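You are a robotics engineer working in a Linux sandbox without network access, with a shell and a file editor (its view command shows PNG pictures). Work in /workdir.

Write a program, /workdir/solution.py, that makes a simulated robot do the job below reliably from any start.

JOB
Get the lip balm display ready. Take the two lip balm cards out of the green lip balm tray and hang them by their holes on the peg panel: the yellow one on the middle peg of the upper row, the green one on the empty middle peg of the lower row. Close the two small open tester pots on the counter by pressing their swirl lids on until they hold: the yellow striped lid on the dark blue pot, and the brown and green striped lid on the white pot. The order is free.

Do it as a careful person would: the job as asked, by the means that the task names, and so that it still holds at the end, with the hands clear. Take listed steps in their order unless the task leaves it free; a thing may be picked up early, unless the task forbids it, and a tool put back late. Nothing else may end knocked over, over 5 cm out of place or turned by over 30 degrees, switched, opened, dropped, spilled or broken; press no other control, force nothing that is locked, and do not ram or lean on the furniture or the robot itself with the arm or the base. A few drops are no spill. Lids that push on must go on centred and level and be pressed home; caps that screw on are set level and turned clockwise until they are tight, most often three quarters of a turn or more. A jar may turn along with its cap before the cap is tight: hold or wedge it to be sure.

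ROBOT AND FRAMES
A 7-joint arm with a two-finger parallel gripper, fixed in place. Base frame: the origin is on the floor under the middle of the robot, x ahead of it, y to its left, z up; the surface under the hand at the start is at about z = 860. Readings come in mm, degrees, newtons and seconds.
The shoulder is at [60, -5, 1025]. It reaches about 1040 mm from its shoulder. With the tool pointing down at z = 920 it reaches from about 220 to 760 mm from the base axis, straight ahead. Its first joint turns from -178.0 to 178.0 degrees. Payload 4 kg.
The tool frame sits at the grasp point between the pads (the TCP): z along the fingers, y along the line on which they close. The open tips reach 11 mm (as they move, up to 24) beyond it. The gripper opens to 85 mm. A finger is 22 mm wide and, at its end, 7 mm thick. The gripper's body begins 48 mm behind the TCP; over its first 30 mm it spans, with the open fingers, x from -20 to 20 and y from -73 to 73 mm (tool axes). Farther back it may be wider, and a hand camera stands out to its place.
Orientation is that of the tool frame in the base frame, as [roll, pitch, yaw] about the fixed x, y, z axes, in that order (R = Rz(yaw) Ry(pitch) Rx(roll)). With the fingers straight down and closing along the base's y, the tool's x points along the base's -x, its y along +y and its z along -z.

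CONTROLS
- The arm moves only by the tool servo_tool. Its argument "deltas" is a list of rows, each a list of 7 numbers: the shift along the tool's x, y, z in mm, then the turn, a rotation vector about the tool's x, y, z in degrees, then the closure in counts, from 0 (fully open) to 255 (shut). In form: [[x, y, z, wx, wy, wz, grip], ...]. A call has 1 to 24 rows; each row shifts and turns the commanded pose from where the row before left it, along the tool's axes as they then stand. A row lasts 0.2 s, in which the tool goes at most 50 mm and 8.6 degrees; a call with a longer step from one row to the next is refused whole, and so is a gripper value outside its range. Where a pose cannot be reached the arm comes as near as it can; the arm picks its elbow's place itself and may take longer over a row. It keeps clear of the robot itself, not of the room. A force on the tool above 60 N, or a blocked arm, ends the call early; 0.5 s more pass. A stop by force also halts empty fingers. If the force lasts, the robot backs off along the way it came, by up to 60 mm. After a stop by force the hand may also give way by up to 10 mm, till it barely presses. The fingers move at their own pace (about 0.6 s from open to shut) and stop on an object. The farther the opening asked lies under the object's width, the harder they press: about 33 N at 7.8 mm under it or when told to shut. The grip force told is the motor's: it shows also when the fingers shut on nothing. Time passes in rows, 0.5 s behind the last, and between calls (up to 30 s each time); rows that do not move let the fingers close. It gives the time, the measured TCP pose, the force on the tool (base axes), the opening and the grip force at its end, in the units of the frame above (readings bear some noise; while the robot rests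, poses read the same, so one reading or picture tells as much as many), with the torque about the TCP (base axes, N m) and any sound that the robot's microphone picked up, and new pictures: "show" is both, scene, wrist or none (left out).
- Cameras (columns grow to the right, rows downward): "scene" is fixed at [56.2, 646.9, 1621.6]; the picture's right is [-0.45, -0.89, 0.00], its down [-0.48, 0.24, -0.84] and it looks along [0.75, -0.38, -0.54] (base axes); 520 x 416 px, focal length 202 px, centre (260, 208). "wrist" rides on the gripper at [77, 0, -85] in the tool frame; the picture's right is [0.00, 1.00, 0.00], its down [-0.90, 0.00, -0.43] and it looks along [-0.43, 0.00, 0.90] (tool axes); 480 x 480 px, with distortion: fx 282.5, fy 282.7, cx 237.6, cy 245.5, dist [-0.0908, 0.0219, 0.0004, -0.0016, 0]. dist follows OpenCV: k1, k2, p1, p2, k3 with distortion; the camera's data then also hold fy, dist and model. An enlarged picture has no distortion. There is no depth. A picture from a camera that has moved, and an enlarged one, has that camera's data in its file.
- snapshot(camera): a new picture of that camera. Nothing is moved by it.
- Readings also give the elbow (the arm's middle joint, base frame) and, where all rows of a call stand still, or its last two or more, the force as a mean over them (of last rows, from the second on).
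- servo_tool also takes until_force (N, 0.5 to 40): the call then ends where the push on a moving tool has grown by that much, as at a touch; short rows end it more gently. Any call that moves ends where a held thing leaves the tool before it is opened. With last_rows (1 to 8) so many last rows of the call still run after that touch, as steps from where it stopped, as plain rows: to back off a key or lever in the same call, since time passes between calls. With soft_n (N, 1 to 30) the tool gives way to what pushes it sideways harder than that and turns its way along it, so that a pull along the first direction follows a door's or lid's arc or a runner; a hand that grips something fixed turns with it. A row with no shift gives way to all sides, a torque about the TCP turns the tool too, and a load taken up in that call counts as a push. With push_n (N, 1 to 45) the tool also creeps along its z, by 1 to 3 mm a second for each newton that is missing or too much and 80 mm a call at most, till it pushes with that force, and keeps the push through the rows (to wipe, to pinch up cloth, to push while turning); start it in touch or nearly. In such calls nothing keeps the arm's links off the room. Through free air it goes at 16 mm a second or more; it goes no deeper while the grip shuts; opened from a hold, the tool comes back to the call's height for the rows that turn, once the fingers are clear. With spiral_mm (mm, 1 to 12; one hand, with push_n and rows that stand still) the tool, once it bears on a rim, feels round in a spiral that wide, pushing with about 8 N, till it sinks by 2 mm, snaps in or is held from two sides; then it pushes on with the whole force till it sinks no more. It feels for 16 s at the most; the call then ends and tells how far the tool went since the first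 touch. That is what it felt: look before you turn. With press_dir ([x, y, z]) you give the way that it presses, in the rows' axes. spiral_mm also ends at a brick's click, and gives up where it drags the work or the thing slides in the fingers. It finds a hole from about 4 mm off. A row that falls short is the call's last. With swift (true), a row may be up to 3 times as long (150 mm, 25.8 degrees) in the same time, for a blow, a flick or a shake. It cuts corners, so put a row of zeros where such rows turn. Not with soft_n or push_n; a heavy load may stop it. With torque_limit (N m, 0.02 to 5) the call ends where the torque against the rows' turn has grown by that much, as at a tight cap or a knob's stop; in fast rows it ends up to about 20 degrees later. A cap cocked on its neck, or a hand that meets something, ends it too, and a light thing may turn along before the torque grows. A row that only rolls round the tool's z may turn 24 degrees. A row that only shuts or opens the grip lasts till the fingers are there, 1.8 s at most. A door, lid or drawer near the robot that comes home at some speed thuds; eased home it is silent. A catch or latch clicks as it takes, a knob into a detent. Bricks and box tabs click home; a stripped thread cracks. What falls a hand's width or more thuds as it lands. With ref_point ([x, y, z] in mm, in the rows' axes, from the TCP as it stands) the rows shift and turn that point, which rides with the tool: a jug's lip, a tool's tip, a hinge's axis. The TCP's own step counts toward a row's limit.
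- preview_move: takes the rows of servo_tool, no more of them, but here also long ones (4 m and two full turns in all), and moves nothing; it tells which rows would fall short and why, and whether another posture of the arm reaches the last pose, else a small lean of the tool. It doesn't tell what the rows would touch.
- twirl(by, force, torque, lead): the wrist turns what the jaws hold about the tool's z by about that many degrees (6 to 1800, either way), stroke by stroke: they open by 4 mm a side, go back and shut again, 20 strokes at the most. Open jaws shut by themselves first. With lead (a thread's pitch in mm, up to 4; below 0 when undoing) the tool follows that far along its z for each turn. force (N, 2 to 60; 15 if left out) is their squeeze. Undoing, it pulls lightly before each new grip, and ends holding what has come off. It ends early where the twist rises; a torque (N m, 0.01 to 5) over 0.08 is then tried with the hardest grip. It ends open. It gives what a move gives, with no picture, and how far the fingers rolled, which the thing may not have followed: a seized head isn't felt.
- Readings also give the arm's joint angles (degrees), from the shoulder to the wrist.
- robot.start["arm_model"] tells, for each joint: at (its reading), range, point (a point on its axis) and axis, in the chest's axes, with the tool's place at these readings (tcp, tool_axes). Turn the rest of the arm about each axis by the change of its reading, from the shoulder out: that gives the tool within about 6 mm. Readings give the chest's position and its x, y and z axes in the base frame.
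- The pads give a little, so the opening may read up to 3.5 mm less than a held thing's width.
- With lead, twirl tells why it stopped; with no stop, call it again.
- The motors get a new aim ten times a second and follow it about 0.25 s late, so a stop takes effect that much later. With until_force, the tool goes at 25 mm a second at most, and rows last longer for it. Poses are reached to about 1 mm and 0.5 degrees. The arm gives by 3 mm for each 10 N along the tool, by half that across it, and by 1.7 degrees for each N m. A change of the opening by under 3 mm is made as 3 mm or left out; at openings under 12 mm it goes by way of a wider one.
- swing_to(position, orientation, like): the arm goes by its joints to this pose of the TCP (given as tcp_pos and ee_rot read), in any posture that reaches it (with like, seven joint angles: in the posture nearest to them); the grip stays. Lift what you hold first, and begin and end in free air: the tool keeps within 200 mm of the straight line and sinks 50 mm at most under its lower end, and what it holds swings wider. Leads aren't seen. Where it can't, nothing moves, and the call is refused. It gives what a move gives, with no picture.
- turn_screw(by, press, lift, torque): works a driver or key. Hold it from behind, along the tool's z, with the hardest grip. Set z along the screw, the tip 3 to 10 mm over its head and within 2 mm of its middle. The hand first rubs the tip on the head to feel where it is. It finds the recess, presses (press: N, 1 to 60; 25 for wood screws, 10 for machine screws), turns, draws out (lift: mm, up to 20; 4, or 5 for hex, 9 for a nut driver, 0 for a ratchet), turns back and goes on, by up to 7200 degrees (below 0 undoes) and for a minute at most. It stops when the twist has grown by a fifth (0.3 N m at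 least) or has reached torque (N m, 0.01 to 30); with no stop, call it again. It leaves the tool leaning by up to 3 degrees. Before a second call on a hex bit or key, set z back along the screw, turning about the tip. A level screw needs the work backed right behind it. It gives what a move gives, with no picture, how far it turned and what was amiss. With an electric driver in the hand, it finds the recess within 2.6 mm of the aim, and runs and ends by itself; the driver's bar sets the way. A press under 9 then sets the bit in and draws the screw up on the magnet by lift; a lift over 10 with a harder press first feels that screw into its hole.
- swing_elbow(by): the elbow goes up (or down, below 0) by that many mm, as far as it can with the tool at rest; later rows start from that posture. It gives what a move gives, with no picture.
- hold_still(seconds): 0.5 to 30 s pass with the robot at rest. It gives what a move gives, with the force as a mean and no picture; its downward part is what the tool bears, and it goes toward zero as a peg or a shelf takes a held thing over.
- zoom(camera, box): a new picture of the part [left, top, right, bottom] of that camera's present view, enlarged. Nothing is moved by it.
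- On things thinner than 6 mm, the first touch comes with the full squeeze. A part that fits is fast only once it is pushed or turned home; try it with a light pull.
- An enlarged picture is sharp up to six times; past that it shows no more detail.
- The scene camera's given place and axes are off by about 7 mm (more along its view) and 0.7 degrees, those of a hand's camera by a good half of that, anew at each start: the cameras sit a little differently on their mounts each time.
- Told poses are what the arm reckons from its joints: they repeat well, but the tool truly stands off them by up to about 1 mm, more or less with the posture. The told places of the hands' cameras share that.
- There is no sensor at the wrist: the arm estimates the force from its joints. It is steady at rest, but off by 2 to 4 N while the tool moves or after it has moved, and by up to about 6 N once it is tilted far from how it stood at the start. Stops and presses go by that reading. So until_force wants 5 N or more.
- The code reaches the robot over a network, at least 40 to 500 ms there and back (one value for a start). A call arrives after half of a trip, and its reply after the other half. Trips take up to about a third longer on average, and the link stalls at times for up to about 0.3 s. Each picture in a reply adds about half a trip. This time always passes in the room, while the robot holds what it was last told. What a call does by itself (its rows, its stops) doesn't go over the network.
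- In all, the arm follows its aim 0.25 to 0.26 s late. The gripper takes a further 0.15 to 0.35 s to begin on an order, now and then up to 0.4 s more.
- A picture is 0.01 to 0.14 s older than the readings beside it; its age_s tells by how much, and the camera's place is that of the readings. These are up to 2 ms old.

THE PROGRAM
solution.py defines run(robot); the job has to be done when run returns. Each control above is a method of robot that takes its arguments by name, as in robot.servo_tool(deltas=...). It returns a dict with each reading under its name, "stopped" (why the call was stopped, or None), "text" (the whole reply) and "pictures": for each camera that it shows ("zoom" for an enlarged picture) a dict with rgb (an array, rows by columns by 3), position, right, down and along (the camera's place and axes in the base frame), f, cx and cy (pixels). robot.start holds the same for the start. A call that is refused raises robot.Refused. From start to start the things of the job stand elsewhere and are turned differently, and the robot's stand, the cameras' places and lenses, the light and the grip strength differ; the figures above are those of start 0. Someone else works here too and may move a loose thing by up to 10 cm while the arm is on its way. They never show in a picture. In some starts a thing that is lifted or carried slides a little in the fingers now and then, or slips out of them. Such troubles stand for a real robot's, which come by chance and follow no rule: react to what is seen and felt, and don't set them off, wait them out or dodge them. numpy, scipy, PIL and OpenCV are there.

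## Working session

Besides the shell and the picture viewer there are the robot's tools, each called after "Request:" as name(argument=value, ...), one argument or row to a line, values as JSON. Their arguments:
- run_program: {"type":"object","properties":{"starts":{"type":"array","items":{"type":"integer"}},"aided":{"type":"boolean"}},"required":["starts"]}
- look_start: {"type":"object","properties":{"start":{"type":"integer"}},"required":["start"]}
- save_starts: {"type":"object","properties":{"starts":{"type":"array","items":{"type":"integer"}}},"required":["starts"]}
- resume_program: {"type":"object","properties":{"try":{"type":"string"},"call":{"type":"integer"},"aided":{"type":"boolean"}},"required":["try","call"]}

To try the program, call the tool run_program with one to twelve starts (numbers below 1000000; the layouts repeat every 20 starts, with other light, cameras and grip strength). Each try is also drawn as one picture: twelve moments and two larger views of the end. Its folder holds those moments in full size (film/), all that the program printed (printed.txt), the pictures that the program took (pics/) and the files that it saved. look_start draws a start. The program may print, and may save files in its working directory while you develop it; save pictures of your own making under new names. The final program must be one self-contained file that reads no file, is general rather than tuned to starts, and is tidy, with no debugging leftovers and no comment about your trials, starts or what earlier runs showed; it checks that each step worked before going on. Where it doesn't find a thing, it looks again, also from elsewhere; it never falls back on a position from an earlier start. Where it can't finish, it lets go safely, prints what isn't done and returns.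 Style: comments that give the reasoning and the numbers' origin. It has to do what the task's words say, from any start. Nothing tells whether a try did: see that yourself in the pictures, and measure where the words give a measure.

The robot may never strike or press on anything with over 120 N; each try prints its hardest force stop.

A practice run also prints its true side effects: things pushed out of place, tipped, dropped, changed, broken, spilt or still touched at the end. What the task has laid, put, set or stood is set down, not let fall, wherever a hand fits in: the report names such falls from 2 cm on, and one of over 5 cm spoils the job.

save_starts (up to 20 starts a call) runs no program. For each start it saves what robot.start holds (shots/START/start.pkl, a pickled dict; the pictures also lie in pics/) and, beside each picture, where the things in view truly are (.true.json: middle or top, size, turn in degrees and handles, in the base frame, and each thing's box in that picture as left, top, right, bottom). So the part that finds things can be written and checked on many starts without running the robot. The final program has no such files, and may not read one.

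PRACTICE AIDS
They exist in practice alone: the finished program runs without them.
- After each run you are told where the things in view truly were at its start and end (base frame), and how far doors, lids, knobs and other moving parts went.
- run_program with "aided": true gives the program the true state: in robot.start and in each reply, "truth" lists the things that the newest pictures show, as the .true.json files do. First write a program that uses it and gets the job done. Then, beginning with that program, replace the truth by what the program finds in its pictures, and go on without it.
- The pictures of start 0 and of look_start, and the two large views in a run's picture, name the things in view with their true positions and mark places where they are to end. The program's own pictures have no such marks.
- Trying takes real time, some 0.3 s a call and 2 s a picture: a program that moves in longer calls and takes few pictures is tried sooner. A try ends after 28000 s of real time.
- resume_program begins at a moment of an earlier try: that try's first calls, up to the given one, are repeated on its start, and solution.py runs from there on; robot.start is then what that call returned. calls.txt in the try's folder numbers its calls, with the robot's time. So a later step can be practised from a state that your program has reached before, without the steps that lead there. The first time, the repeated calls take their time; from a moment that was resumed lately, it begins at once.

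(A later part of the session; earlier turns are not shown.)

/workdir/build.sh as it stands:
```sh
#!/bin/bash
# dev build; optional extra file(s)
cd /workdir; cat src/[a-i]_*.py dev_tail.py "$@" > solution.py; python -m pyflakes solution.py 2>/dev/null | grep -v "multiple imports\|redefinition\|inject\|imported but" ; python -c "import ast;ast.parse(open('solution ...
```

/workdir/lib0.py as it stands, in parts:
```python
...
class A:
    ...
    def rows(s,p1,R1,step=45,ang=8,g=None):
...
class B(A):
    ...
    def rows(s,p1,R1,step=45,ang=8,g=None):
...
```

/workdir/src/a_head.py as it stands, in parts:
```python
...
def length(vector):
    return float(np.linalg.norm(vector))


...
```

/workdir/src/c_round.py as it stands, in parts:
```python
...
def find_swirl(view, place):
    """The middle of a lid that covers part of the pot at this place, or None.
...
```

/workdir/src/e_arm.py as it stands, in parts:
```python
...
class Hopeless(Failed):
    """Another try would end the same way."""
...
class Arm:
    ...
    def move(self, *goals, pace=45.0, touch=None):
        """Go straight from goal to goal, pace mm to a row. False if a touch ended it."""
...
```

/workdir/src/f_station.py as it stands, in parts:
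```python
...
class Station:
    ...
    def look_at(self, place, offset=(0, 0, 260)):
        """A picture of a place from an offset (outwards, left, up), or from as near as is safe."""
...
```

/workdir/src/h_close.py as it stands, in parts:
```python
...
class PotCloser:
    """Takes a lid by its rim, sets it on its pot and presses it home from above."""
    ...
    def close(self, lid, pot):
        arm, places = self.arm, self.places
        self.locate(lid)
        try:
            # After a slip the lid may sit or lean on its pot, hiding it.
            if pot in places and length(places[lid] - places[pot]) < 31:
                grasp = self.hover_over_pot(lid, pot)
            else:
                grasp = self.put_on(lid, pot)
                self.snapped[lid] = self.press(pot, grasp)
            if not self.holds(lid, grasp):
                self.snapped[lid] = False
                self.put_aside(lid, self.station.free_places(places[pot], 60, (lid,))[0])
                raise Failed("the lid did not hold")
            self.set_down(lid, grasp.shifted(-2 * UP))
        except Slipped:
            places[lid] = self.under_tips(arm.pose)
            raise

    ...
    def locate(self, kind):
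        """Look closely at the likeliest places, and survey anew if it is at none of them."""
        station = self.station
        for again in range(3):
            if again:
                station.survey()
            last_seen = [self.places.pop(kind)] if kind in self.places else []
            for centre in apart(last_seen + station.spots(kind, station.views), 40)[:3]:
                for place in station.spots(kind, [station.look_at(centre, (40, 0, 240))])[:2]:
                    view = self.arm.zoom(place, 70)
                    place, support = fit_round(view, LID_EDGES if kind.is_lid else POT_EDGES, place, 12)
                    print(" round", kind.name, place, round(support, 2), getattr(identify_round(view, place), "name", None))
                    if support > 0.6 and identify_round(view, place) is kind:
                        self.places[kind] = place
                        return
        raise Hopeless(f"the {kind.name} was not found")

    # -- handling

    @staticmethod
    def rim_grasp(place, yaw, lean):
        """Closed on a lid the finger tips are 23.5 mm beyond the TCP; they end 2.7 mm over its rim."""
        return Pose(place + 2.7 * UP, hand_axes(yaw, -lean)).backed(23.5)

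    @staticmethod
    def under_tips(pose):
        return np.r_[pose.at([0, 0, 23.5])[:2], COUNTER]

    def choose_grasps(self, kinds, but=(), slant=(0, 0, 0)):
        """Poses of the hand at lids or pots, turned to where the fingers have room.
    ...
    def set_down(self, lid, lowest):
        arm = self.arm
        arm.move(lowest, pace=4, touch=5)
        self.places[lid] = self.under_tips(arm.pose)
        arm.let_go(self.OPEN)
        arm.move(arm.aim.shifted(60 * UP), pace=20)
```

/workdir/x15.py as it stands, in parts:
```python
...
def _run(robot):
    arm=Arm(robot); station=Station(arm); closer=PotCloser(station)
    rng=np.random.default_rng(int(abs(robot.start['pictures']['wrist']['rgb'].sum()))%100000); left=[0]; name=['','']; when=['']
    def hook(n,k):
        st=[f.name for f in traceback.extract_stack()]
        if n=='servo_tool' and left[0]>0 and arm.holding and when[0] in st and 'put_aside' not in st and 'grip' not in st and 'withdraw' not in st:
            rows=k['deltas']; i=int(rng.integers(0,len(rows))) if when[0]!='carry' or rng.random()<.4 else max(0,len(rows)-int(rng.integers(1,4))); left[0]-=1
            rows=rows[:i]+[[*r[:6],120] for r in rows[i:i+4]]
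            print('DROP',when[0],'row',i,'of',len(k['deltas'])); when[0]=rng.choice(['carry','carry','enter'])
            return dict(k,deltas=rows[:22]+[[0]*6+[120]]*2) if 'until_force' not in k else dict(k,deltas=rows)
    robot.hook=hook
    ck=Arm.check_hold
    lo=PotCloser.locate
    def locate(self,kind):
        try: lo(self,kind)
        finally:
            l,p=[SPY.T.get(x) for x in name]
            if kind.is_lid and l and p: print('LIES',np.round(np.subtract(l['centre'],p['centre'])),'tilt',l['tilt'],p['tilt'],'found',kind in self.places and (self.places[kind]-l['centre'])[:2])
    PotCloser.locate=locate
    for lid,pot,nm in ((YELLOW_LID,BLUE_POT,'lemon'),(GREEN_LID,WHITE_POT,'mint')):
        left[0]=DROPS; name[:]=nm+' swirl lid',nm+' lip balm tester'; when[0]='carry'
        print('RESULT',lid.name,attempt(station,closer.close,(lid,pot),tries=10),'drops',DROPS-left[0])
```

```bash
cd /workdir && python - <<'E'
p='src/h_close.py'; s=open(p).read()
s=s.replace('''        self.locate(lid)
        try:
            # After a slip the lid may sit or lean on its pot, hiding it.
            if pot in places''','''        if not self.locate_on_pot(lid, pot):
            self.locate(lid)
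        try:
            if pot in places''')
s=s.replace('''        raise Hopeless(f"the {kind.name} was not found")
''','''        raise Hopeless(f"the {kind.name} was not found")

    def locate_on_pot(self, lid, pot):
        """After a slip near its pot a lid may sit or lean on it. True if it does."""
        places = self.places
        if lid not in places or pot not in places or length(places[lid] - places[pot]) > 55:
            return False
        middle = find_swirl(self.station.look_at(places[pot], (40, 0, 240)), places[pot])
        print(" on pot", middle, places[pot])
        if middle is not None:
            # A lid that has gone over the neck shows up to 4 mm off, a leaning one 8 mm or more.
            places[lid] = middle if length(middle - places[pot]) > 6 else places[pot]
        return middle is not None
''')
s=s.replace("arm.move(lowest, pace=4, touch=5)","arm.move(lowest, pace=2.5, touch=5)")
open(p,'w').write(s)
s=open('x15.py').read()
s=s.replace("rows=rows[:i]+[[*r[:6],120] for r in rows[i:i+4]]","rows=rows[:i]+[[*r[:6],120] for r in rows[i:i+1]]")
s=s.replace("""    PotCloser.locate=locate
""","""    PotCloser.locate=locate
    lp=PotCloser.locate_on_pot
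    def lop(self,lid,pot):
        r=lp(self,lid,pot)
        l,p=[SPY.T.get(x) for x in name]
        if r: print('ONPOT',np.round(np.subtract(l['centre'],p['centre'])),'tilt',l['tilt'],p['tilt'],(self.places[lid]-self.places[pot])[:2])
        return r
    PotCloser.locate_on_pot=lop
""")
open('x15.py','w').write(s)
E
./build.sh x15.py
```

```text
(no output)
```

Request:
run_program(
  starts=[215,212,3,16],
  aided=true,
)

```text
start 215: the program ran to its end; ended at 534 s after 310 calls; force stops 0; side effects: none; picture: runs/062_start215/film.png
truly, at the start (base frame, mm): lemon lip balm middle [430.0, 337.0, 880.0], turned -89.0 degrees; upper middle peg top [868.0, 160.0, 1360.0], turned -90.0 degrees; mint lip balm middle [430.0, 235.0, 880.0], turned -89.0 degrees; lower middle peg top [845.0, 160.0, 1180.0], turned -90.0 degrees; lemon lip balm tester middle [288.0, 225.0, 866.0], turned -114.0 degrees; mint lip balm tester middle [313.0, 83.0, 866.0], turned -154.0 degrees; price checker switch middle [456.0, -112.0, 899.0], turned to 12.0 degrees (shut -12.0, open 12.0); mint swirl lid middle [310.0, 0.0, 873.0], turned -90.0 degrees; void key middle [456.0, -190.0, 898.0], slid to -0.0 (shut 0.0, open 3.0); clear key middle [456.0, -250.0, 898.0], slid to -0.0 (shut 0.0, open 3.0); lip balm tray middle [430.0, 230.0, 890.0], turned -90.0 degrees; returns bin middle [660.0, 60.0, 902.0], turned -90.0 degrees
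truly, at the end (base frame, mm): lemon lip balm middle [431.0, 338.0, 880.0], turned -88.0 degrees; upper middle peg top [868.0, 160.0, 1360.0], turned -90.0 degrees; mint lip balm middle [432.0, 236.0, 880.0], turned -88.0 degrees; lower middle peg top [845.0, 160.0, 1180.0], turned -90.0 degrees; lemon lip balm tester middle [289.0, 226.0, 866.0], turned -114.0 degrees; mint lip balm tester middle [311.0, 82.0, 866.0], turned -152.0 degrees; mint swirl lid middle [311.0, 82.0, 883.0], turned 157.0 degrees; lemon swirl lid middle [289.0, 226.0, 883.0], turned -61.0 degrees; lip balm tray middle [432.0, 231.0, 890.0], turned -89.0 degrees; top stock chest drawer middle [494.0, 290.0, 744.0], slid to 0.0 (shut 0.0, open 615.0); returns bin middle [660.0, 60.0, 902.0], turned -90.0 degrees; second stock chest drawer middle [494.0, 290.0, 608.0], slid to 0.0 (shut 0.0, open 615.0)
truly, parts that move: price checker switch turns from -12 (shut) to 12 (open) degrees: 12 at the start, 12 to 12 on the way, 12 at the end; void key slides from 0 (shut) to 3 (open) mm: -0 at the start, -0 to -0 on the way, -0 at the end; clear key slides from 0 (shut) to 3 (open) mm: -0 at the start, -0 to -0 on the way, -0 at the end; label printer lid turns from 0 (shut) to 110 (open) degrees: -0 at the start, -0 to -0 on the way, -0 at the end; print key slides from 0 (shut) to 3 (open) mm: -0 at the start, -0 to -0 on the way, -0 at the end; top stock chest drawer slides from 0 (shut) to 615 (open) mm: 0 at the start, 0 to 0 on the way, 0 at the end; second stock chest drawer slides from 0 (shut) to 615 (open) mm: 0 at the start, 0 to 0 on the way, 0 at the end; left counter cupboard door turns from 0 (shut) to 108 (open) degrees: 0 at the start, 0 to 0 on the way, 0 at the end
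ONPOT [ 10. -24.  14.] tilt 28 0 [  7.1 -20.1]
brown and green lid: the lid did not hold
LIES [ 11. -75.   7.] tilt 0 0 found [-0.1 -0.6]
RESULT brown and green lid None drops 3
 calls 310 t 533.6

start 212: the program ran to its end; ended at 543 s after 290 calls; force stops 0; side effects: none; picture: runs/062_start212/film.png
truly, at the start (base frame, mm): lemon lip balm middle [549.0, -72.0, 880.0], turned -134.0 degrees; upper middle peg top [727.0, -501.0, 1360.0], turned -135.0 degrees; mint lip balm middle [477.0, -144.0, 880.0], turned -134.0 degrees; lower middle peg top [711.0, -484.0, 1180.0], turned -135.0 degrees; lemon lip balm tester middle [320.0, -3.0, 866.0], turned 19.0 degrees; mint lip balm tester middle [294.0, -71.0, 866.0], turned 55.0 degrees; lemon swirl lid middle [488.0, 49.0, 873.0], turned -135.0 degrees; lip balm tray middle [473.0, -148.0, 890.0], turned -135.0 degrees; mint swirl lid middle [219.0, -219.0, 873.0], turned -135.0 degrees
truly, at the end (base frame, mm): lemon lip balm middle [549.0, -72.0, 880.0], turned -134.0 degrees; upper middle peg top [727.0, -501.0, 1360.0], turned -135.0 degrees; mint lip balm middle [477.0, -144.0, 880.0], turned -134.0 degrees; lower middle peg top [711.0, -484.0, 1180.0], turned -135.0 degrees; lemon lip balm tester middle [319.0, -3.0, 866.0], turned 19.0 degrees; mint lip balm tester middle [296.0, -70.0, 866.0], turned 54.0 degrees; mint swirl lid middle [296.0, -70.0, 883.0], turned -47.0 degrees; lemon swirl lid middle [319.0, -3.0, 883.0], turned -87.0 degrees; lip balm tray middle [473.0, -148.0, 890.0], turned -135.0 degrees; top stock chest drawer middle [554.0, -144.0, 744.0], slid to 0.0 (shut 0.0, open 615.0); returns bin middle [515.0, -431.0, 902.0], turned -135.0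 degrees; second stock chest drawer middle [554.0, -144.0, 608.0], slid to 0.0 (shut 0.0, open 615.0)
truly, parts that move: price checker switch turns from -12 (shut) to 12 (open) degrees: 12 at the start, 12 to 12 on the way, 12 at the end; void key slides from 0 (shut) to 3 (open) mm: -0 at the start, -0 to -0 on the way, -0 at the end; top stock chest drawer slides from 0 (shut) to 615 (open) mm: 0 at the start, 0 to 0 on the way, 0 at the end; second stock chest drawer slides from 0 (shut) to 615 (open) mm: 0 at the start, 0 to 0 on the way, 0 at the end; left counter cupboard door turns from 0 (shut) to 108 (open) degrees: 0 at the start, 0 to 0 on the way, 0 at the end
ONPOT [ 0.  0. 18.] tilt 0 0 [0. 0.]
brown and green lid: the lid did not hold
LIES [-65. -46.   7.] tilt 0 0 found [ 0.2 -0.4]
RESULT brown and green lid None drops 3
 calls 290 t 543.2

start 3: the program ran to its end; ended at 473 s after 304 calls; force stops 0; side effects: none; picture: runs/062_start3/film.png
truly, at the start (base frame, mm): lemon lip balm middle [648.0, 337.0, 880.0], turned -89.0 degrees; upper middle peg top [918.0, 160.0, 1360.0], turned -90.0 degrees; mint lip balm middle [648.0, 235.0, 880.0], turned -89.0 degrees; lower middle peg top [895.0, 160.0, 1180.0], turned -90.0 degrees; lemon lip balm tester middle [304.0, 339.0, 866.0], turned -153.0 degrees; mint lip balm tester middle [333.0, 162.0, 866.0], turned 135.0 degrees; price checker switch middle [506.0, -112.0, 899.0], turned to 12.0 degrees (shut -12.0, open 12.0); void key middle [506.0, -190.0, 898.0], slid to -0.0 (shut 0.0, open 3.0); clear key middle [506.0, -250.0, 898.0], slid to -0.0 (shut 0.0, open 3.0); mint swirl lid middle [360.0, 0.0, 873.0], turned -90.0 degrees; lip balm tray middle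 [648.0, 230.0, 890.0], turned -90.0 degrees; label printer lid middle [698.0, -450.0, 950.0], turned to -0.0 degrees (shut 0.0, open 110.0)
truly, at the end (base frame, mm): lemon lip balm middle [648.0, 337.0, 880.0], turned -89.0 degrees; upper middle peg top [918.0, 160.0, 1360.0], turned -90.0 degrees; mint lip balm middle [648.0, 235.0, 880.0], turned -89.0 degrees; lower middle peg top [895.0, 160.0, 1180.0], turned -90.0 degrees; lemon lip balm tester middle [304.0, 334.0, 866.0], turned -158.0 degrees; mint lip balm tester middle [344.0, 161.0, 866.0], turned 65.0 degrees; mint swirl lid middle [344.0, 161.0, 883.0], turned 44.0 degrees; lemon swirl lid middle [304.0, 334.0, 883.0], turned -81.0 degrees; lip balm tray middle [648.0, 230.0, 890.0], turned -90.0 degrees
truly, parts that move: price checker switch turns from -12 (shut) to 12 (open) degrees: 12 at the start, 12 to 12 on the way, 12 at the end; void key slides from 0 (shut) to 3 (open) mm: -0 at the start, -0 to -0 on the way, -0 at the end; clear key slides from 0 (shut) to 3 (open) mm: -0 at the start, -0 to -0 on the way, -0 at the end; label printer lid turns from 0 (shut) to 110 (open) degrees: -0 at the start, -0 to -0 on the way, -0 at the end
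LIES [-39.  10.   7.] tilt 0 0 found [-0.9 -1.1]
brown and green lid: the lid did not hold
LIES [72.  0.  7.] tilt 0 0 found [-1.  -1.5]
RESULT brown and green lid None drops 3
 calls 304 t 472.9

start 16: the program ran to its end; ended at 378 s after 241 calls; force stops 0; side effects: none; picture: runs/062_start16/film.png
truly, at the start (base frame, mm): lemon lip balm middle [567.0, 337.0, 880.0], turned -89.0 degrees; upper middle peg top [918.0, 160.0, 1360.0], turned -90.0 degrees; mint lip balm middle [567.0, 235.0, 880.0], turned -89.0 degrees; lower middle peg top [895.0, 160.0, 1180.0], turned -90.0 degrees; lemon lip balm tester middle [434.0, 253.0, 866.0], turned -163.0 degrees; mint lip balm tester middle [395.0, 64.0, 866.0], turned -61.0 degrees; price checker switch middle [506.0, -112.0, 899.0], turned to 12.0 degrees (shut -12.0, open 12.0); void key middle [506.0, -190.0, 898.0], slid to -0.0 (shut 0.0, open 3.0); clear key middle [506.0, -250.0, 898.0], slid to -0.0 (shut 0.0, open 3.0); mint swirl lid middle [360.0, 0.0, 873.0], turned -90.0 degrees; lip balm tray middle [567.0, 230.0, 890.0], turned -90.0 degrees; returns bin middle [797.0, 60.0, 902.0], turned -90.0 degrees
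truly, at the end (base frame, mm): lemon lip balm middle [567.0, 337.0, 880.0], turned -89.0 degrees; upper middle peg top [918.0, 160.0, 1360.0], turned -90.0 degrees; mint lip balm middle [567.0, 235.0, 880.0], turned -89.0 degrees; lower middle peg top [895.0, 160.0, 1180.0], turned -90.0 degrees; lemon lip balm tester middle [434.0, 253.0, 866.0], turned -164.0 degrees; mint lip balm tester middle [395.0, 64.0, 866.0], turned -61.0 degrees; lemon swirl lid middle [434.0, 253.0, 883.0], turned -71.0 degrees; lip balm tray middle [567.0, 230.0, 890.0], turned -90.0 degrees; mint swirl lid middle [333.0, 24.0, 871.0], turned -74.0 degrees; price checker switch middle [506.0, -112.0, 899.0], turned to 12.0 degrees (shut -12.0, open 12.0); returns bin middle [797.0, 60.0, 902.0], turned -90.0 degrees; void key middle [506.0, -190.0, 898.0], slid to -0.0 (shut 0.0, open 3.0)
truly, parts that move: price checker switch turns from -12 (shut) to 12 (open) degrees: 12 at the start, 12 to 12 on the way, 12 at the end; void key slides from 0 (shut) to 3 (open) mm: -0 at the start, -0 to -0 on the way, -0 at the end; clear key slides from 0 (shut) to 3 (open) mm: -0 at the start, -0 to -0 on the way, -0 at the end; print key slides from 0 (shut) to 3 (open) mm: -0 at the start, -0 to -0 on the way, -0 at the end
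ped out of the fingers
LIES [-62. -40.   5.] tilt 130 0 found False
brown and green lid: the brown and green lid was not found
RESULT brown and green lid the brown and green lid was not found drops 2
 calls 241 t 377.9
```

```bash
cd /workdir && ./build.sh
```

```text
(no output)
```

Request:
run_program(
  starts=[218,219,220,221,222,223,224,225,226,227,228,229],
  aided=true,
)

```text
start 218: the program ran to its end; ended at 288 s after 185 calls; force stops 0; side effects: none; picture: runs/063_start218/film.png
truly, at the start (base frame, mm): lemon lip balm middle [649.0, 387.0, 880.0], turned -89.0 degrees; upper middle peg top [918.0, 210.0, 1360.0], turned -90.0 degrees; mint lip balm middle [649.0, 285.0, 880.0], turned -89.0 degrees; lower middle peg top [895.0, 210.0, 1180.0], turned -90.0 degrees; lemon lip balm tester middle [466.0, 361.0, 866.0], turned 179.0 degrees; mint lip balm tester middle [426.0, 95.0, 866.0], turned 44.0 degrees; price checker switch middle [506.0, -62.0, 899.0], turned to 12.0 degrees (shut -12.0, open 12.0); mint swirl lid middle [360.0, 50.0, 873.0], turned -90.0 degrees; void key middle [506.0, -140.0, 898.0], slid to -0.0 (shut 0.0, open 3.0); clear key middle [506.0, -200.0, 898.0], slid to -0.0 (shut 0.0, open 3.0)
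truly, at the end (base frame, mm): lemon lip balm middle [879.0, 210.0, 1307.0], turned -91.0 degrees; upper middle peg top [918.0, 210.0, 1360.0], turned -90.0 degrees; mint lip balm middle [888.0, 209.0, 1127.0], turned -91.0 degrees; lower middle peg top [895.0, 210.0, 1180.0], turned -90.0 degrees; lemon lip balm tester middle [465.0, 361.0, 866.0], turned 179.0 degrees; mint lip balm tester middle [427.0, 95.0, 866.0], turned 43.0 degrees; price checker switch middle [506.0, -62.0, 899.0], turned to 12.0 degrees (shut -12.0, open 12.0); void key middle [506.0, -140.0, 898.0], slid to -0.0 (shut 0.0, open 3.0); mint swirl lid middle [427.0, 95.0, 883.0], turned -86.0 degrees; clear key middle [506.0, -200.0, 898.0], slid to -0.0 (shut 0.0, open 3.0)
truly, parts that move: price checker switch turns from -12 (shut) to 12 (open) degrees: 12 at the start, 12 to 12 on the way, 12 at the end; void key slides from 0 (shut) to 3 (open) mm: -0 at the start, -0 to -0 on the way, -0 at the end; clear key slides from 0 (shut) to 3 (open) mm: -0 at the start, -0 to -0 on the way, -0 at the end; print key slides from 0 (shut) to 3 (open) mm: -0 at the start, -0 to -0 on the way, -0 at the end; top stock chest drawer slides from 0 (shut) to 615 (open) mm: 0 at the start, 0 to 0 on the way, 0 at the end; second stock chest drawer slides from 0 (shut) to 615 (open) mm: 0 at the start, 0 to 0 on the way, 0 at the end; left counter cupboard door turns from 0 (shut) to 108 (open) degrees: 0 at the start, 0 to 0 on the way, 0 at the end
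Done: hang the yellow card.
Done: hang the green card.
Done: close the dark blue pot.
Done: close the white pot.
 calls 185 t 287.6

start 219: the program ran to its end; ended at 254 s after 173 calls; force stops 0; side effects: none; picture: runs/063_start219/film.png
truly, at the start (base frame, mm): lemon lip balm middle [534.0, 287.0, 880.0], turned -89.0 degrees; upper middle peg top [868.0, 110.0, 1360.0], turned -90.0 degrees; mint lip balm middle [534.0, 185.0, 880.0], turned -89.0 degrees; lower middle peg top [845.0, 110.0, 1180.0], turned -90.0 degrees; lemon lip balm tester middle [381.0, 270.0, 866.0], turned 105.0 degrees; mint lip balm tester middle [308.0, 124.0, 866.0], turned 64.0 degrees; price checker switch middle [456.0, -162.0, 899.0], turned to 12.0 degrees (shut -12.0, open 12.0); void key middle [456.0, -240.0, 898.0], slid to -0.0 (shut 0.0, open 3.0); clear key middle [456.0, -300.0, 898.0], slid to -0.0 (shut 0.0, open 3.0); mint swirl lid middle [310.0, -50.0, 873.0], turned -90.0 degrees; lip balm tray middle [534.0, 180.0, 890.0], turned -90.0 degrees; returns bin middle [764.0, 10.0, 902.0], turned -90.0 degrees; mint lip balm middle [864.0, -110.0, 1307.0], turned -90.0 degrees
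truly, at the end (base frame, mm): lemon lip balm middle [832.0, 110.0, 1307.0], turned -90.0 degrees; upper middle peg top [868.0, 110.0, 1360.0], turned -90.0 degrees; mint lip balm middle [831.0, 110.0, 1127.0], turned -90.0 degrees; lower middle peg top [845.0, 110.0, 1180.0], turned -90.0 degrees; lemon lip balm tester middle [383.0, 271.0, 866.0], turned 105.0 degrees; mint lip balm tester middle [308.0, 124.0, 866.0], turned 64.0 degrees; price checker switch middle [456.0, -162.0, 899.0], turned to 12.0 degrees (shut -12.0, open 12.0); mint swirl lid middle [308.0, 124.0, 883.0], turned -50.0 degrees; lip balm tray middle [534.0, 180.0, 890.0], turned -90.0 degrees; void key middle [456.0, -240.0, 898.0], slid to -0.0 (shut 0.0, open 3.0); clear key middle [456.0, -300.0, 898.0], slid to -0.0 (shut 0.0, open 3.0); lemon swirl lid middle [383.0, 271.0, 883.0], turned -102.0 degrees; mint lip balm middle [864.0, -110.0, 1307.0], turned -90.0 degrees; returns bin middle [764.0, 10.0, 902.0], turned -90.0 degrees
truly, parts that move: price checker switch turns from -12 (shut) to 12 (open) degrees: 12 at the start, 12 to 12 on the way, 12 at the end; void key slides from 0 (shut) to 3 (open) mm: -0 at the start, -0 to -0 on the way, -0 at the end; clear key slides from 0 (shut) to 3 (open) mm: -0 at the start, -0 to -0 on the way, -0 at the end; top stock chest drawer slides from 0 (shut) to 615 (open) mm: 0 at the start, 0 to 0 on the way, 0 at the end; second stock chest drawer slides from 0 (shut) to 615 (open) mm: 0 at the start, 0 to 0 on the way, 0 at the end; left counter cupboard door turns from 0 (shut) to 108 (open) degrees: 0 at the start, 0 to 0 on the way, 0 at the end
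Done: hang the green card.
Done: close the dark blue pot.
brown and green lid: the lid slid in the fingers
Done: close the white pot.
 calls 173 t 254.2

start 220: the program ran to its end; ended at 285 s after 176 calls; force stops 0; side effects: none; picture: runs/063_start220/film.png
truly, at the start (base frame, mm): lemon lip balm middle [490.0, 385.0, 880.0], turned -89.0 degrees; upper middle peg top [868.0, 160.0, 1360.0], turned -90.0 degrees; mint lip balm middle [490.0, 283.0, 880.0], turned -89.0 degrees; lower middle peg top [845.0, 160.0, 1180.0], turned -90.0 degrees; lemon lip balm tester middle [348.0, 312.0, 866.0], turned -24.0 degrees; mint lip balm tester middle [265.0, 88.0, 866.0], turned -31.0 degrees; price checker switch middle [456.0, -112.0, 899.0], turned to 12.0 degrees (shut -12.0, open 12.0); void key middle [456.0, -190.0, 898.0], slid to -0.0 (shut 0.0, open 3.0); clear key middle [456.0, -250.0, 898.0], slid to -0.0 (shut 0.0, open 3.0); mint swirl lid middle [310.0, 0.0, 873.0], turned -90.0 degrees; returns bin middle [720.0, 108.0, 902.0], turned -90.0 degrees; mint lip balm middle [864.0, -60.0, 1307.0], turned -90.0 degrees; label printer lid middle [648.0, -450.0, 950.0], turned to -0.0 degrees (shut 0.0, open 110.0); lip balm tray middle [490.0, 278.0, 890.0], turned -90.0 degrees
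truly, at the end (base frame, mm): lemon lip balm middle [832.0, 160.0, 1307.0], turned -90.0 degrees; upper middle peg top [868.0, 160.0, 1360.0], turned -90.0 degrees; mint lip balm middle [837.0, 160.0, 1127.0], turned -90.0 degrees; lower middle peg top [845.0, 160.0, 1180.0], turned -90.0 degrees; mint lip balm tester middle [266.0, 88.0, 866.0], turned -31.0 degrees; price checker switch middle [456.0, -112.0, 899.0], turned to 12.0 degrees (shut -12.0, open 12.0); void key middle [456.0, -190.0, 898.0], slid to -0.0 (shut 0.0, open 3.0); mint swirl lid middle [266.0, 88.0, 883.0], turned -66.0 degrees; clear key middle [456.0, -250.0, 898.0], slid to -0.0 (shut 0.0, open 3.0); mint lip balm middle [864.0, -60.0, 1307.0], turned -90.0 degrees; returns bin middle [720.0, 108.0, 902.0], turned -90.0 degrees; lip balm tray middle [490.0, 278.0, 890.0], turned -90.0 degrees
truly, parts that move: price checker switch turns from -12 (shut) to 12 (open) degrees: 12 at the start, 12 to 12 on the way, 12 at the end; void key slides from 0 (shut) to 3 (open) mm: -0 at the start, -0 to -0 on the way, -0 at the end; clear key slides from 0 (shut) to 3 (open) mm: -0 at the start, -0 to -0 on the way, -0 at the end; label printer lid turns from 0 (shut) to 110 (open) degrees: -0 at the start, -0 to -0 on the way, -0 at the end; print key slides from 0 (shut) to 3 (open) mm: -0 at the start, -0 to -0 on the way, -0 at the end
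Done: hang the green card.
yellow lid: the pot was not where it had been seen
Done: close the dark blue pot.
Done: close the white pot.
 calls 176 t 284.9

start 221: the program ran to its end; ended at 275 s after 150 calls; force stops 0; side effects: none; picture: runs/063_start221/film.png
truly, at the start (base frame, mm): lemon lip balm middle [435.0, 337.0, 880.0], turned -89.0 degrees; upper middle peg top [868.0, 160.0, 1360.0], turned -90.0 degrees; mint lip balm middle [435.0, 235.0, 880.0], turned -89.0 degrees; lower middle peg top [845.0, 160.0, 1180.0], turned -90.0 degrees; lemon lip balm tester middle [301.0, 195.0, 866.0], turned -24.0 degrees; mint lip balm tester middle [259.0, 38.0, 866.0], turned -40.0 degrees; price checker switch middle [456.0, -112.0, 899.0], turned to 12.0 degrees (shut -12.0, open 12.0); mint swirl lid middle [310.0, 0.0, 873.0], turned -90.0 degrees; void key middle [456.0, -190.0, 898.0], slid to -0.0 (shut 0.0, open 3.0); clear key middle [456.0, -250.0, 898.0], slid to -0.0 (shut 0.0, open 3.0); lip balm tray middle [435.0, 230.0, 890.0], turned -90.0 degrees; returns bin middle [665.0, 60.0, 902.0], turned -90.0 degrees
truly, at the end (base frame, mm): lemon lip balm middle [830.0, 160.0, 1307.0], turned -90.0 degrees; upper middle peg top [868.0, 160.0, 1360.0], turned -90.0 degrees; mint lip balm middle [830.0, 160.0, 1127.0], turned -90.0 degrees; lower middle peg top [845.0, 160.0, 1180.0], turned -90.0 degrees; mint lip balm tester middle [259.0, 39.0, 866.0], turned -41.0 degrees; price checker switch middle [456.0, -112.0, 899.0], turned to 12.0 degrees (shut -12.0, open 12.0); void key middle [456.0, -190.0, 898.0], slid to -0.0 (shut 0.0, open 3.0); mint swirl lid middle [259.0, 39.0, 883.0], turned -94.0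 degrees; returns bin middle [665.0, 60.0, 902.0], turned -90.0 degrees; clear key middle [456.0, -250.0, 898.0], slid to -0.0 (shut 0.0, open 3.0); lip balm tray middle [435.0, 230.0, 890.0], turned -90.0 degrees; lemon swirl lid middle [301.0, 196.0, 883.0], turned -76.0 degrees; mint lip balm middle [864.0, -60.0, 1307.0], turned -90.0 degrees
truly, parts that move: price checker switch turns from -12 (shut) to 12 (open) degrees: 12 at the start, 12 to 12 on the way, 12 at the end; void key slides from 0 (shut) to 3 (open) mm: -0 at the start, -0 to -0 on the way, -0 at the end; clear key slides from 0 (shut) to 3 (open) mm: -0 at the start, -0 to -0 on the way, -0 at the end; label printer lid turns from 0 (shut) to 110 (open) degrees: -0 at the start, -0 to -0 on the way, -0 at the end; print key slides from 0 (shut) to 3 (open) mm: -0 at the start, -0 to -0 on the way, -0 at the end; top stock chest drawer slides from 0 (shut) to 615 (open) mm: 0 at the start, 0 to 0 on the way, 0 at the end; second stock chest drawer slides from 0 (shut) to 615 (open) mm: 0 at the start, 0 to 0 on the way, 0 at the end; third stock chest drawer slides from 0 (shut) to 615 (open) mm: 0 at the start, 0 to 0 on the way, 0 at the end
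Done: hang the yellow card.
Done: hang the green card.
Done: close the dark blue pot.
Done: close the white pot.
 calls 150 t 275.2

start 222: the program ran to its end; ended at 247 s after 153 calls; force stops 0; side effects: none; picture: runs/063_start222/film.png
truly, at the start (base frame, mm): lemon lip balm middle [635.0, -158.0, 880.0], turned -134.0 degrees; upper middle peg top [727.0, -501.0, 1360.0], turned -135.0 degrees; mint lip balm middle [563.0, -231.0, 880.0], turned -134.0 degrees; lower middle peg top [711.0, -484.0, 1180.0], turned -135.0 degrees; lemon lip balm tester middle [343.0, -37.0, 866.0], turned -135.0 degrees; mint lip balm tester middle [404.0, -175.0, 866.0], turned 22.0 degrees; lemon swirl lid middle [488.0, 49.0, 873.0], turned -135.0 degrees; mint swirl lid middle [219.0, -219.0, 873.0], turned -135.0 degrees; lip balm tray middle [559.0, -234.0, 890.0], turned -135.0 degrees
truly, at the end (base frame, mm): lemon lip balm middle [697.0, -471.0, 1307.0], turned -135.0 degrees; upper middle peg top [727.0, -501.0, 1360.0], turned -135.0 degrees; mint lip balm middle [698.0, -472.0, 1127.0], turned -136.0 degrees; lower middle peg top [711.0, -484.0, 1180.0], turned -135.0 degrees; lemon lip balm tester middle [343.0, -38.0, 866.0], turned -135.0 degrees; mint lip balm tester middle [404.0, -176.0, 866.0], turned 24.0 degrees; lemon swirl lid middle [343.0, -38.0, 883.0], turned -148.0 degrees; mint swirl lid middle [404.0, -176.0, 883.0], turned -106.0 degrees; lip balm tray middle [559.0, -234.0, 890.0], turned -135.0 degrees
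truly, parts that move: price checker switch turns from -12 (shut) to 12 (open) degrees: 12 at the start, 12 to 12 on the way, 12 at the end; void key slides from 0 (shut) to 3 (open) mm: -0 at the start, -0 to -0 on the way, -0 at the end
Done: hang the yellow card.
Done: hang the green card.
Done: close the dark blue pot.
Done: close the white pot.
 calls 153 t 246.7

start 223: the program ran to its end; ended at 266 s after 149 calls; force stops 0; side effects: none; picture: runs/063_start223/film.png
truly, at the start (base frame, mm): lemon lip balm middle [648.0, 337.0, 880.0], turned -89.0 degrees; upper middle peg top [918.0, 160.0, 1360.0], turned -90.0 degrees; mint lip balm middle [648.0, 235.0, 880.0], turned -89.0 degrees; lower middle peg top [895.0, 160.0, 1180.0], turned -90.0 degrees; lemon lip balm tester middle [304.0, 339.0, 866.0], turned -153.0 degrees; mint lip balm tester middle [333.0, 162.0, 866.0], turned 135.0 degrees; price checker switch middle [506.0, -112.0, 899.0], turned to 12.0 degrees (shut -12.0, open 12.0); void key middle [506.0, -190.0, 898.0], slid to -0.0 (shut 0.0, open 3.0); clear key middle [506.0, -250.0, 898.0], slid to -0.0 (shut 0.0, open 3.0); mint swirl lid middle [360.0, 0.0, 873.0], turned -90.0 degrees; lip balm tray middle [648.0, 230.0, 890.0], turned -90.0 degrees; label printer lid middle [698.0, -450.0, 950.0], turned to -0.0 degrees (shut 0.0, open 110.0)
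truly, at the end (base frame, mm): lemon lip balm middle [882.0, 160.0, 1307.0], turned -91.0 degrees; upper middle peg top [918.0, 160.0, 1360.0], turned -90.0 degrees; mint lip balm middle [881.0, 160.0, 1127.0], turned -91.0 degrees; lower middle peg top [895.0, 160.0, 1180.0], turned -90.0 degrees; lemon lip balm tester middle [305.0, 340.0, 866.0], turned -153.0 degrees; mint lip balm tester middle [334.0, 162.0, 866.0], turned 135.0 degrees; price checker switch middle [506.0, -112.0, 899.0], turned to 12.0 degrees (shut -12.0, open 12.0); void key middle [506.0, -190.0, 898.0], slid to -0.0 (shut 0.0, open 3.0); mint swirl lid middle [334.0, 162.0, 883.0], turned -60.0 degrees; clear key middle [506.0, -250.0, 898.0], slid to -0.0 (shut 0.0, open 3.0); lip balm tray middle [648.0, 230.0, 890.0], turned -90.0 degrees
truly, parts that move: price checker switch turns from -12 (shut) to 12 (open) degrees: 12 at the start, 12 to 12 on the way, 12 at the end; void key slides from 0 (shut) to 3 (open) mm: -0 at the start, -0 to -0 on the way, -0 at the end; clear key slides from 0 (shut) to 3 (open) mm: -0 at the start, -0 to -0 on the way, -0 at the end; label printer lid turns from 0 (shut) to 110 (open) degrees: -0 at the start, -0 to -0 on the way, -0 at the end; print key slides from 0 (shut) to 3 (open) mm: -0 at the start, -0 to -0 on the way, -0 at the end
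Done: hang the yellow card.
Done: hang the green card.
Done: close the dark blue pot.
Done: close the white pot.
 calls 149 t 265.3

start 224: the program ran to its end; ended at 211 s after 145 calls; force stops 0; side effects: none; picture: runs/063_start224/film.png
truly, at the start (base frame, mm): lemon lip balm middle [563.0, 287.0, 880.0], turned -89.0 degrees; upper middle peg top [868.0, 110.0, 1360.0], turned -90.0 degrees; mint lip balm middle [563.0, 185.0, 880.0], turned -89.0 degrees; lower middle peg top [845.0, 110.0, 1180.0], turned -90.0 degrees; lemon lip balm tester middle [401.0, 203.0, 866.0], turned 87.0 degrees; mint lip balm tester middle [350.0, 135.0, 866.0], turned 81.0 degrees; price checker switch middle [456.0, -162.0, 899.0], turned to 12.0 degrees (shut -12.0, open 12.0); void key middle [456.0, -240.0, 898.0], slid to -0.0 (shut 0.0, open 3.0); clear key middle [456.0, -300.0, 898.0], slid to -0.0 (shut 0.0, open 3.0); mint swirl lid middle [310.0, -50.0, 873.0], turned -90.0 degrees; lip balm tray middle [563.0, 180.0, 890.0], turned -90.0 degrees; returns bin middle [793.0, 10.0, 902.0], turned -90.0 degrees; mint lip balm middle [864.0, -110.0, 1307.0], turned -90.0 degrees
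truly, at the end (base frame, mm): lemon lip balm middle [834.0, 110.0, 1307.0], turned -85.0 degrees; upper middle peg top [868.0, 110.0, 1360.0], turned -90.0 degrees; mint lip balm middle [834.0, 110.0, 1127.0], turned -90.0 degrees; lower middle peg top [845.0, 110.0, 1180.0], turned -90.0 degrees; lemon lip balm tester middle [401.0, 203.0, 866.0], turned 88.0 degrees; mint lip balm tester middle [351.0, 134.0, 866.0], turned 82.0 degrees; price checker switch middle [456.0, -162.0, 899.0], turned to 12.0 degrees (shut -12.0, open 12.0); mint swirl lid middle [351.0, 134.0, 883.0], turned -53.0 degrees; lemon swirl lid middle [401.0, 203.0, 883.0], turned -114.0 degrees; void key middle [456.0, -240.0, 898.0], slid to -0.0 (shut 0.0, open 3.0); lip balm tray middle [563.0, 180.0, 890.0], turned -90.0 degrees; clear key middle [456.0, -300.0, 898.0], slid to -0.0 (shut 0.0, open 3.0); mint lip balm middle [864.0, -110.0, 1307.0], turned -90.0 degrees
truly, parts that move: price checker switch turns from -12 (shut) to 12 (open) degrees: 12 at the start, 12 to 12 on the way, 12 at the end; void key slides from 0 (shut) to 3 (open) mm: -0 at the start, -0 to -0 on the way, -0 at the end; clear key slides from 0 (shut) to 3 (open) mm: -0 at the start, -0 to -0 on the way, -0 at the end
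Done: hang the yellow card.
Done: hang the green card.
Done: close the dark blue pot.
Done: close the white pot.
 calls 145 t 211.4

start 225: the program ran to its end; ended at 232 s after 147 calls; force stops 0; side effects: none; picture: runs/063_start225/film.png
truly, at the start (base frame, mm): lemon lip balm middle [543.0, 387.0, 880.0], turned -89.0 degrees; upper middle peg top [868.0, 210.0, 1360.0], turned -90.0 degrees; mint lip balm middle [543.0, 285.0, 880.0], turned -89.0 degrees; lower middle peg top [845.0, 210.0, 1180.0], turned -90.0 degrees; lemon lip balm tester middle [326.0, 279.0, 866.0], turned 46.0 degrees; mint lip balm tester middle [191.0, 231.0, 866.0], turned -145.0 degrees; price checker switch middle [456.0, -62.0, 899.0], turned to 12.0 degrees (shut -12.0, open 12.0); void key middle [456.0, -140.0, 898.0], slid to -0.0 (shut 0.0, open 3.0); mint swirl lid middle [310.0, 50.0, 873.0], turned -90.0 degrees; clear key middle [456.0, -200.0, 898.0], slid to -0.0 (shut 0.0, open 3.0); lip balm tray middle [543.0, 280.0, 890.0], turned -90.0 degrees
truly, at the end (base frame, mm): lemon lip balm middle [831.0, 210.0, 1307.0], turned -89.0 degrees; upper middle peg top [868.0, 210.0, 1360.0], turned -90.0 degrees; mint lip balm middle [838.0, 210.0, 1127.0], turned -89.0 degrees; lower middle peg top [845.0, 210.0, 1180.0], turned -90.0 degrees; lemon lip balm tester middle [326.0, 279.0, 866.0], turned 46.0 degrees; mint lip balm tester middle [191.0, 232.0, 866.0], turned -146.0 degrees; price checker switch middle [456.0, -62.0, 899.0], turned to 12.0 degrees (shut -12.0, open 12.0); void key middle [456.0, -140.0, 898.0], slid to -0.0 (shut 0.0, open 3.0); clear key middle [456.0, -200.0, 898.0], slid to -0.0 (shut 0.0, open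 3.0); mint lip balm middle [864.0, -10.0, 1307.0], turned -90.0 degrees; lip balm tray middle [543.0, 280.0, 890.0], turned -90.0 degrees; lemon swirl lid middle [326.0, 279.0, 883.0], turned -103.0 degrees
truly, parts that move: price checker switch turns from -12 (shut) to 12 (open) degrees: 12 at the start, 12 to 12 on the way, 12 at the end; void key slides from 0 (shut) to 3 (open) mm: -0 at the start, -0 to -0 on the way, -0 at the end; clear key slides from 0 (shut) to 3 (open) mm: -0 at the start, -0 to -0 on the way, -0 at the end; label printer lid turns from 0 (shut) to 110 (open) degrees: -0 at the start, -0 to -0 on the way, -0 at the end; print key slides from 0 (shut) to 3 (open) mm: -0 at the start, -0 to -0 on the way, -0 at the end; top stock chest drawer slides from 0 (shut) to 615 (open) mm: 0 at the start, 0 to 0 on the way, 0 at the end; second stock chest drawer slides from 0 (shut) to 615 (open) mm: 0 at the start, 0 to 0 on the way, 0 at the end; left counter cupboard door turns from 0 (shut) to 108 (open) degrees: 0 at the start, 0 to 0 on the way, 0 at the end
Done: hang the yellow card.
Done: hang the green card.
Done: close the dark blue pot.
Done: close the white pot.
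 calls 147 t 231.9

start 226: the program ran to its end; ended at 283 s after 151 calls; force stops 0; side effects: none; picture: runs/063_start226/film.png
truly, at the start (base frame, mm): lemon lip balm middle [504.0, 337.0, 880.0], turned -89.0 degrees; upper middle peg top [918.0, 160.0, 1360.0], turned -90.0 degrees; mint lip balm middle [504.0, 235.0, 880.0], turned -89.0 degrees; lower middle peg top [895.0, 160.0, 1180.0], turned -90.0 degrees; lemon lip balm tester middle [239.0, 363.0, 866.0], turned 146.0 degrees; mint lip balm tester middle [395.0, 139.0, 866.0], turned 71.0 degrees; mint swirl lid middle [360.0, 0.0, 873.0], turned -90.0 degrees; price checker switch middle [506.0, -112.0, 899.0], turned to 12.0 degrees (shut -12.0, open 12.0); void key middle [506.0, -190.0, 898.0], slid to -0.0 (shut 0.0, open 3.0); clear key middle [506.0, -250.0, 898.0], slid to -0.0 (shut 0.0, open 3.0); lip balm tray middle [504.0, 230.0, 890.0], turned -90.0 degrees
truly, at the end (base frame, mm): lemon lip balm middle [882.0, 160.0, 1307.0], turned -91.0 degrees; upper middle peg top [918.0, 160.0, 1360.0], turned -90.0 degrees; mint lip balm middle [873.0, 160.0, 1127.0], turned -91.0 degrees; lower middle peg top [895.0, 160.0, 1180.0], turned -90.0 degrees; lemon lip balm tester middle [239.0, 364.0, 866.0], turned 146.0 degrees; mint lip balm tester middle [395.0, 139.0, 866.0], turned 71.0 degrees; price checker switch middle [506.0, -112.0, 899.0], turned to 12.0 degrees (shut -12.0, open 12.0); mint swirl lid middle [395.0, 139.0, 883.0], turned -97.0 degrees; void key middle [506.0, -190.0, 898.0], slid to -0.0 (shut 0.0, open 3.0); clear key middle [506.0, -250.0, 898.0], slid to -0.0 (shut 0.0, open 3.0); lip balm tray middle [504.0, 230.0, 890.0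], turned -90.0 degrees; returns bin middle [734.0, 60.0, 902.0], turned -90.0 degrees
truly, parts that move: price checker switch turns from -12 (shut) to 12 (open) degrees: 12 at the start, 12 to 12 on the way, 12 at the end; void key slides from 0 (shut) to 3 (open) mm: -0 at the start, -0 to -0 on the way, -0 at the end; clear key slides from 0 (shut) to 3 (open) mm: -0 at the start, -0 to -0 on the way, -0 at the end; print key slides from 0 (shut) to 3 (open) mm: -0 at the start, -0 to -0 on the way, -0 at the end; second stock chest drawer slides from 0 (shut) to 615 (open) mm: 0 at the start, 0 to 0 on the way, 0 at the end
Done: hang the yellow card.
Done: hang the green card.
Done: close the dark blue pot.
Done: close the white pot.
 calls 151 t 282.7

start 227: the program ran to its end; ended at 339 s after 206 calls; force stops 0; side effects: none; picture: runs/063_start227/film.png
truly, at the start (base frame, mm): lemon lip balm middle [573.0, 337.0, 880.0], turned -89.0 degrees; upper middle peg top [868.0, 160.0, 1360.0], turned -90.0 degrees; mint lip balm middle [573.0, 235.0, 880.0], turned -89.0 degrees; lower middle peg top [845.0, 160.0, 1180.0], turned -90.0 degrees; lemon lip balm tester middle [335.0, 327.0, 866.0], turned 34.0 degrees; mint lip balm tester middle [335.0, 117.0, 866.0], turned 71.0 degrees; price checker switch middle [456.0, -112.0, 899.0], turned to 12.0 degrees (shut -12.0, open 12.0); void key middle [456.0, -190.0, 898.0], slid to -0.0 (shut 0.0, open 3.0); clear key middle [456.0, -250.0, 898.0], slid to -0.0 (shut 0.0, open 3.0); mint swirl lid middle [310.0, 0.0, 873.0], turned -90.0 degrees; mint lip balm middle [864.0, -60.0, 1307.0], turned -90.0 degrees; lip balm tray middle [573.0, 230.0, 890.0], turned -90.0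 degrees; returns bin middle [803.0, 60.0, 902.0], turned -90.0 degrees; label printer lid middle [648.0, -450.0, 950.0], turned to -0.0 degrees (shut 0.0, open 110.0); label printer middle [610.0, -450.0, 895.0], turned -90.0 degrees
truly, at the end (base frame, mm): lemon lip balm middle [832.0, 160.0, 1307.0], turned -91.0 degrees; upper middle peg top [868.0, 160.0, 1360.0], turned -90.0 degrees; mint lip balm middle [834.0, 160.0, 1127.0], turned -91.0 degrees; lower middle peg top [845.0, 160.0, 1180.0], turned -90.0 degrees; lemon lip balm tester middle [335.0, 327.0, 866.0], turned 33.0 degrees; mint lip balm tester middle [336.0, 117.0, 866.0], turned 71.0 degrees; price checker switch middle [456.0, -112.0, 899.0], turned to 12.0 degrees (shut -12.0, open 12.0); void key middle [456.0, -190.0, 898.0], slid to -0.0 (shut 0.0, open 3.0); mint swirl lid middle [336.0, 117.0, 883.0], turned -67.0 degrees; clear key middle [456.0, -250.0, 898.0], slid to -0.0 (shut 0.0, open 3.0); lip balm tray middle [573.0, 230.0, 890.0], turned -90.0 degrees; mint lip balm middle [864.0, -60.0, 1307.0], turned -90.0 degrees
truly, parts that move: price checker switch turns from -12 (shut) to 12 (open) degrees: 12 at the start, 12 to 12 on the way, 12 at the end; void key slides from 0 (shut) to 3 (open) mm: -0 at the start, -0 to -0 on the way, -0 at the end; clear key slides from 0 (shut) to 3 (open) mm: -0 at the start, -0 to -0 on the way, -0 at the end; label printer lid turns from 0 (shut) to 110 (open) degrees: -0 at the start, -0 to -0 on the way, -0 at the end; print key slides from 0 (shut) to 3 (open) mm: -0 at the start, -0 to -0 on the way, -0 at the end; top stock chest drawer slides from 0 (shut) to 615 (open) mm: 0 at the start, 0 to 0 on the way, 0 at the end;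 second stock chest drawer slides from 0 (shut) to 615 (open) mm: 0 at the start, 0 to 0 on the way, 0 at the end; left counter cupboard door turns from 0 (shut) to 108 (open) degrees: 0 at the start, 0 to 0 on the way, 0 at the end
green card: it does not hang on its peg
Done: hang the green card.
Done: close the dark blue pot.
Done: close the white pot.
 calls 206 t 338.9

start 228: the program ran to its end; ended at 244 s after 151 calls; force stops 0; side effects: none; picture: runs/063_start228/film.png
truly, at the start (base frame, mm): lemon lip balm middle [641.0, -52.0, 880.0], turned -134.0 degrees; upper middle peg top [762.0, -465.0, 1360.0], turned -135.0 degrees; mint lip balm middle [569.0, -124.0, 880.0], turned -134.0 degrees; lower middle peg top [746.0, -449.0, 1180.0], turned -135.0 degrees; lemon lip balm tester middle [485.0, -31.0, 866.0], turned 176.0 degrees; mint lip balm tester middle [404.0, -120.0, 866.0], turned 96.0 degrees; lemon swirl lid middle [523.0, 85.0, 873.0], turned -135.0 degrees; mint swirl lid middle [255.0, -184.0, 873.0], turned -135.0 degrees; lip balm tray middle [566.0, -127.0, 890.0], turned -135.0 degrees
truly, at the end (base frame, mm): lemon lip balm middle [737.0, -440.0, 1307.0], turned -134.0 degrees; upper middle peg top [762.0, -465.0, 1360.0], turned -135.0 degrees; mint lip balm middle [738.0, -441.0, 1127.0], turned -134.0 degrees; lower middle peg top [746.0, -449.0, 1180.0], turned -135.0 degrees; mint lip balm tester middle [405.0, -120.0, 866.0], turned 96.0 degrees; lemon swirl lid middle [486.0, -30.0, 883.0], turned -179.0 degrees; mint swirl lid middle [405.0, -120.0, 883.0], turned -126.0 degrees; lip balm tray middle [566.0, -127.0, 890.0], turned -135.0 degrees
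truly, parts that move: price checker switch turns from -12 (shut) to 12 (open) degrees: 12 at the start, 12 to 12 on the way, 12 at the end; void key slides from 0 (shut) to 3 (open) mm: -0 at the start, -0 to -0 on the way, -0 at the end; clear key slides from 0 (shut) to 3 (open) mm: -0 at the start, -0 to -0 on the way, -0 at the end
Done: hang the yellow card.
Done: hang the green card.
Done: close the dark blue pot.
Done: close the white pot.
 calls 151 t 244.4

start 229: the program ran to its end; ended at 220 s after 151 calls; force stops 0; side effects: none; picture: runs/063_start229/film.png
truly, at the start (base frame, mm): lemon lip balm middle [428.0, 337.0, 880.0], turned -89.0 degrees; upper middle peg top [868.0, 160.0, 1360.0], turned -90.0 degrees; mint lip balm middle [428.0, 235.0, 880.0], turned -89.0 degrees; lower middle peg top [845.0, 160.0, 1180.0], turned -90.0 degrees; mint lip balm tester middle [313.0, 115.0, 866.0], turned 26.0 degrees; price checker switch middle [456.0, -112.0, 899.0], turned to 12.0 degrees (shut -12.0, open 12.0); mint swirl lid middle [310.0, 0.0, 873.0], turned -90.0 degrees; void key middle [456.0, -190.0, 898.0], slid to -0.0 (shut 0.0, open 3.0); clear key middle [456.0, -250.0, 898.0], slid to -0.0 (shut 0.0, open 3.0); lip balm tray middle [428.0, 230.0, 890.0], turned -90.0 degrees; returns bin middle [658.0, 60.0, 902.0], turned -90.0 degrees
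truly, at the end (base frame, mm): lemon lip balm middle [829.0, 160.0, 1307.0], turned -91.0 degrees; upper middle peg top [868.0, 160.0, 1360.0], turned -90.0 degrees; mint lip balm middle [830.0, 160.0, 1127.0], turned -91.0 degrees; lower middle peg top [845.0, 160.0, 1180.0], turned -90.0 degrees; mint lip balm tester middle [313.0, 115.0, 866.0], turned 26.0 degrees; price checker switch middle [456.0, -112.0, 899.0], turned to 12.0 degrees (shut -12.0, open 12.0); void key middle [456.0, -190.0, 898.0], slid to -0.0 (shut 0.0, open 3.0); mint swirl lid middle [313.0, 115.0, 883.0], turned -81.0 degrees; returns bin middle [658.0, 60.0, 902.0], turned -90.0 degrees; clear key middle [456.0, -250.0, 898.0], slid to -0.0 (shut 0.0, open 3.0); lip balm tray middle [428.0, 230.0, 890.0], turned -90.0 degrees; mint lip balm middle [864.0, -60.0, 1307.0], turned -90.0 degrees
truly, parts that move: price checker switch turns from -12 (shut) to 12 (open) degrees: 12 at the start, 12 to 12 on the way, 12 at the end; void key slides from 0 (shut) to 3 (open) mm: -0 at the start, -0 to -0 on the way, -0 at the end; clear key slides from 0 (shut) to 3 (open) mm: -0 at the start, -0 to -0 on the way, -0 at the end; print key slides from 0 (shut) to 3 (open) mm: -0 at the start, -0 to -0 on the way, -0 at the end; label printer lid turns from 0 (shut) to 110 (open) degrees: -0 at the start, -0 to -0 on the way, -0 at the end; second stock chest drawer slides from 0 (shut) to 615 (open) mm: 0 at the start, 0 to 0 on the way, 0 at the end; third stock chest drawer slides from 0 (shut) to 615 (open) mm: 0 at the start, 0 to 0 on the way, 0 at the end; left counter cupboard door turns from 0 (shut) to 108 (open) degrees: 0 at the start, 0 to 0 on the way, 0 at the end
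Done: hang the yellow card.
Done: hang the green card.
Done: close the dark blue pot.
Done: close the white pot.
 calls 151 t 219.6
```

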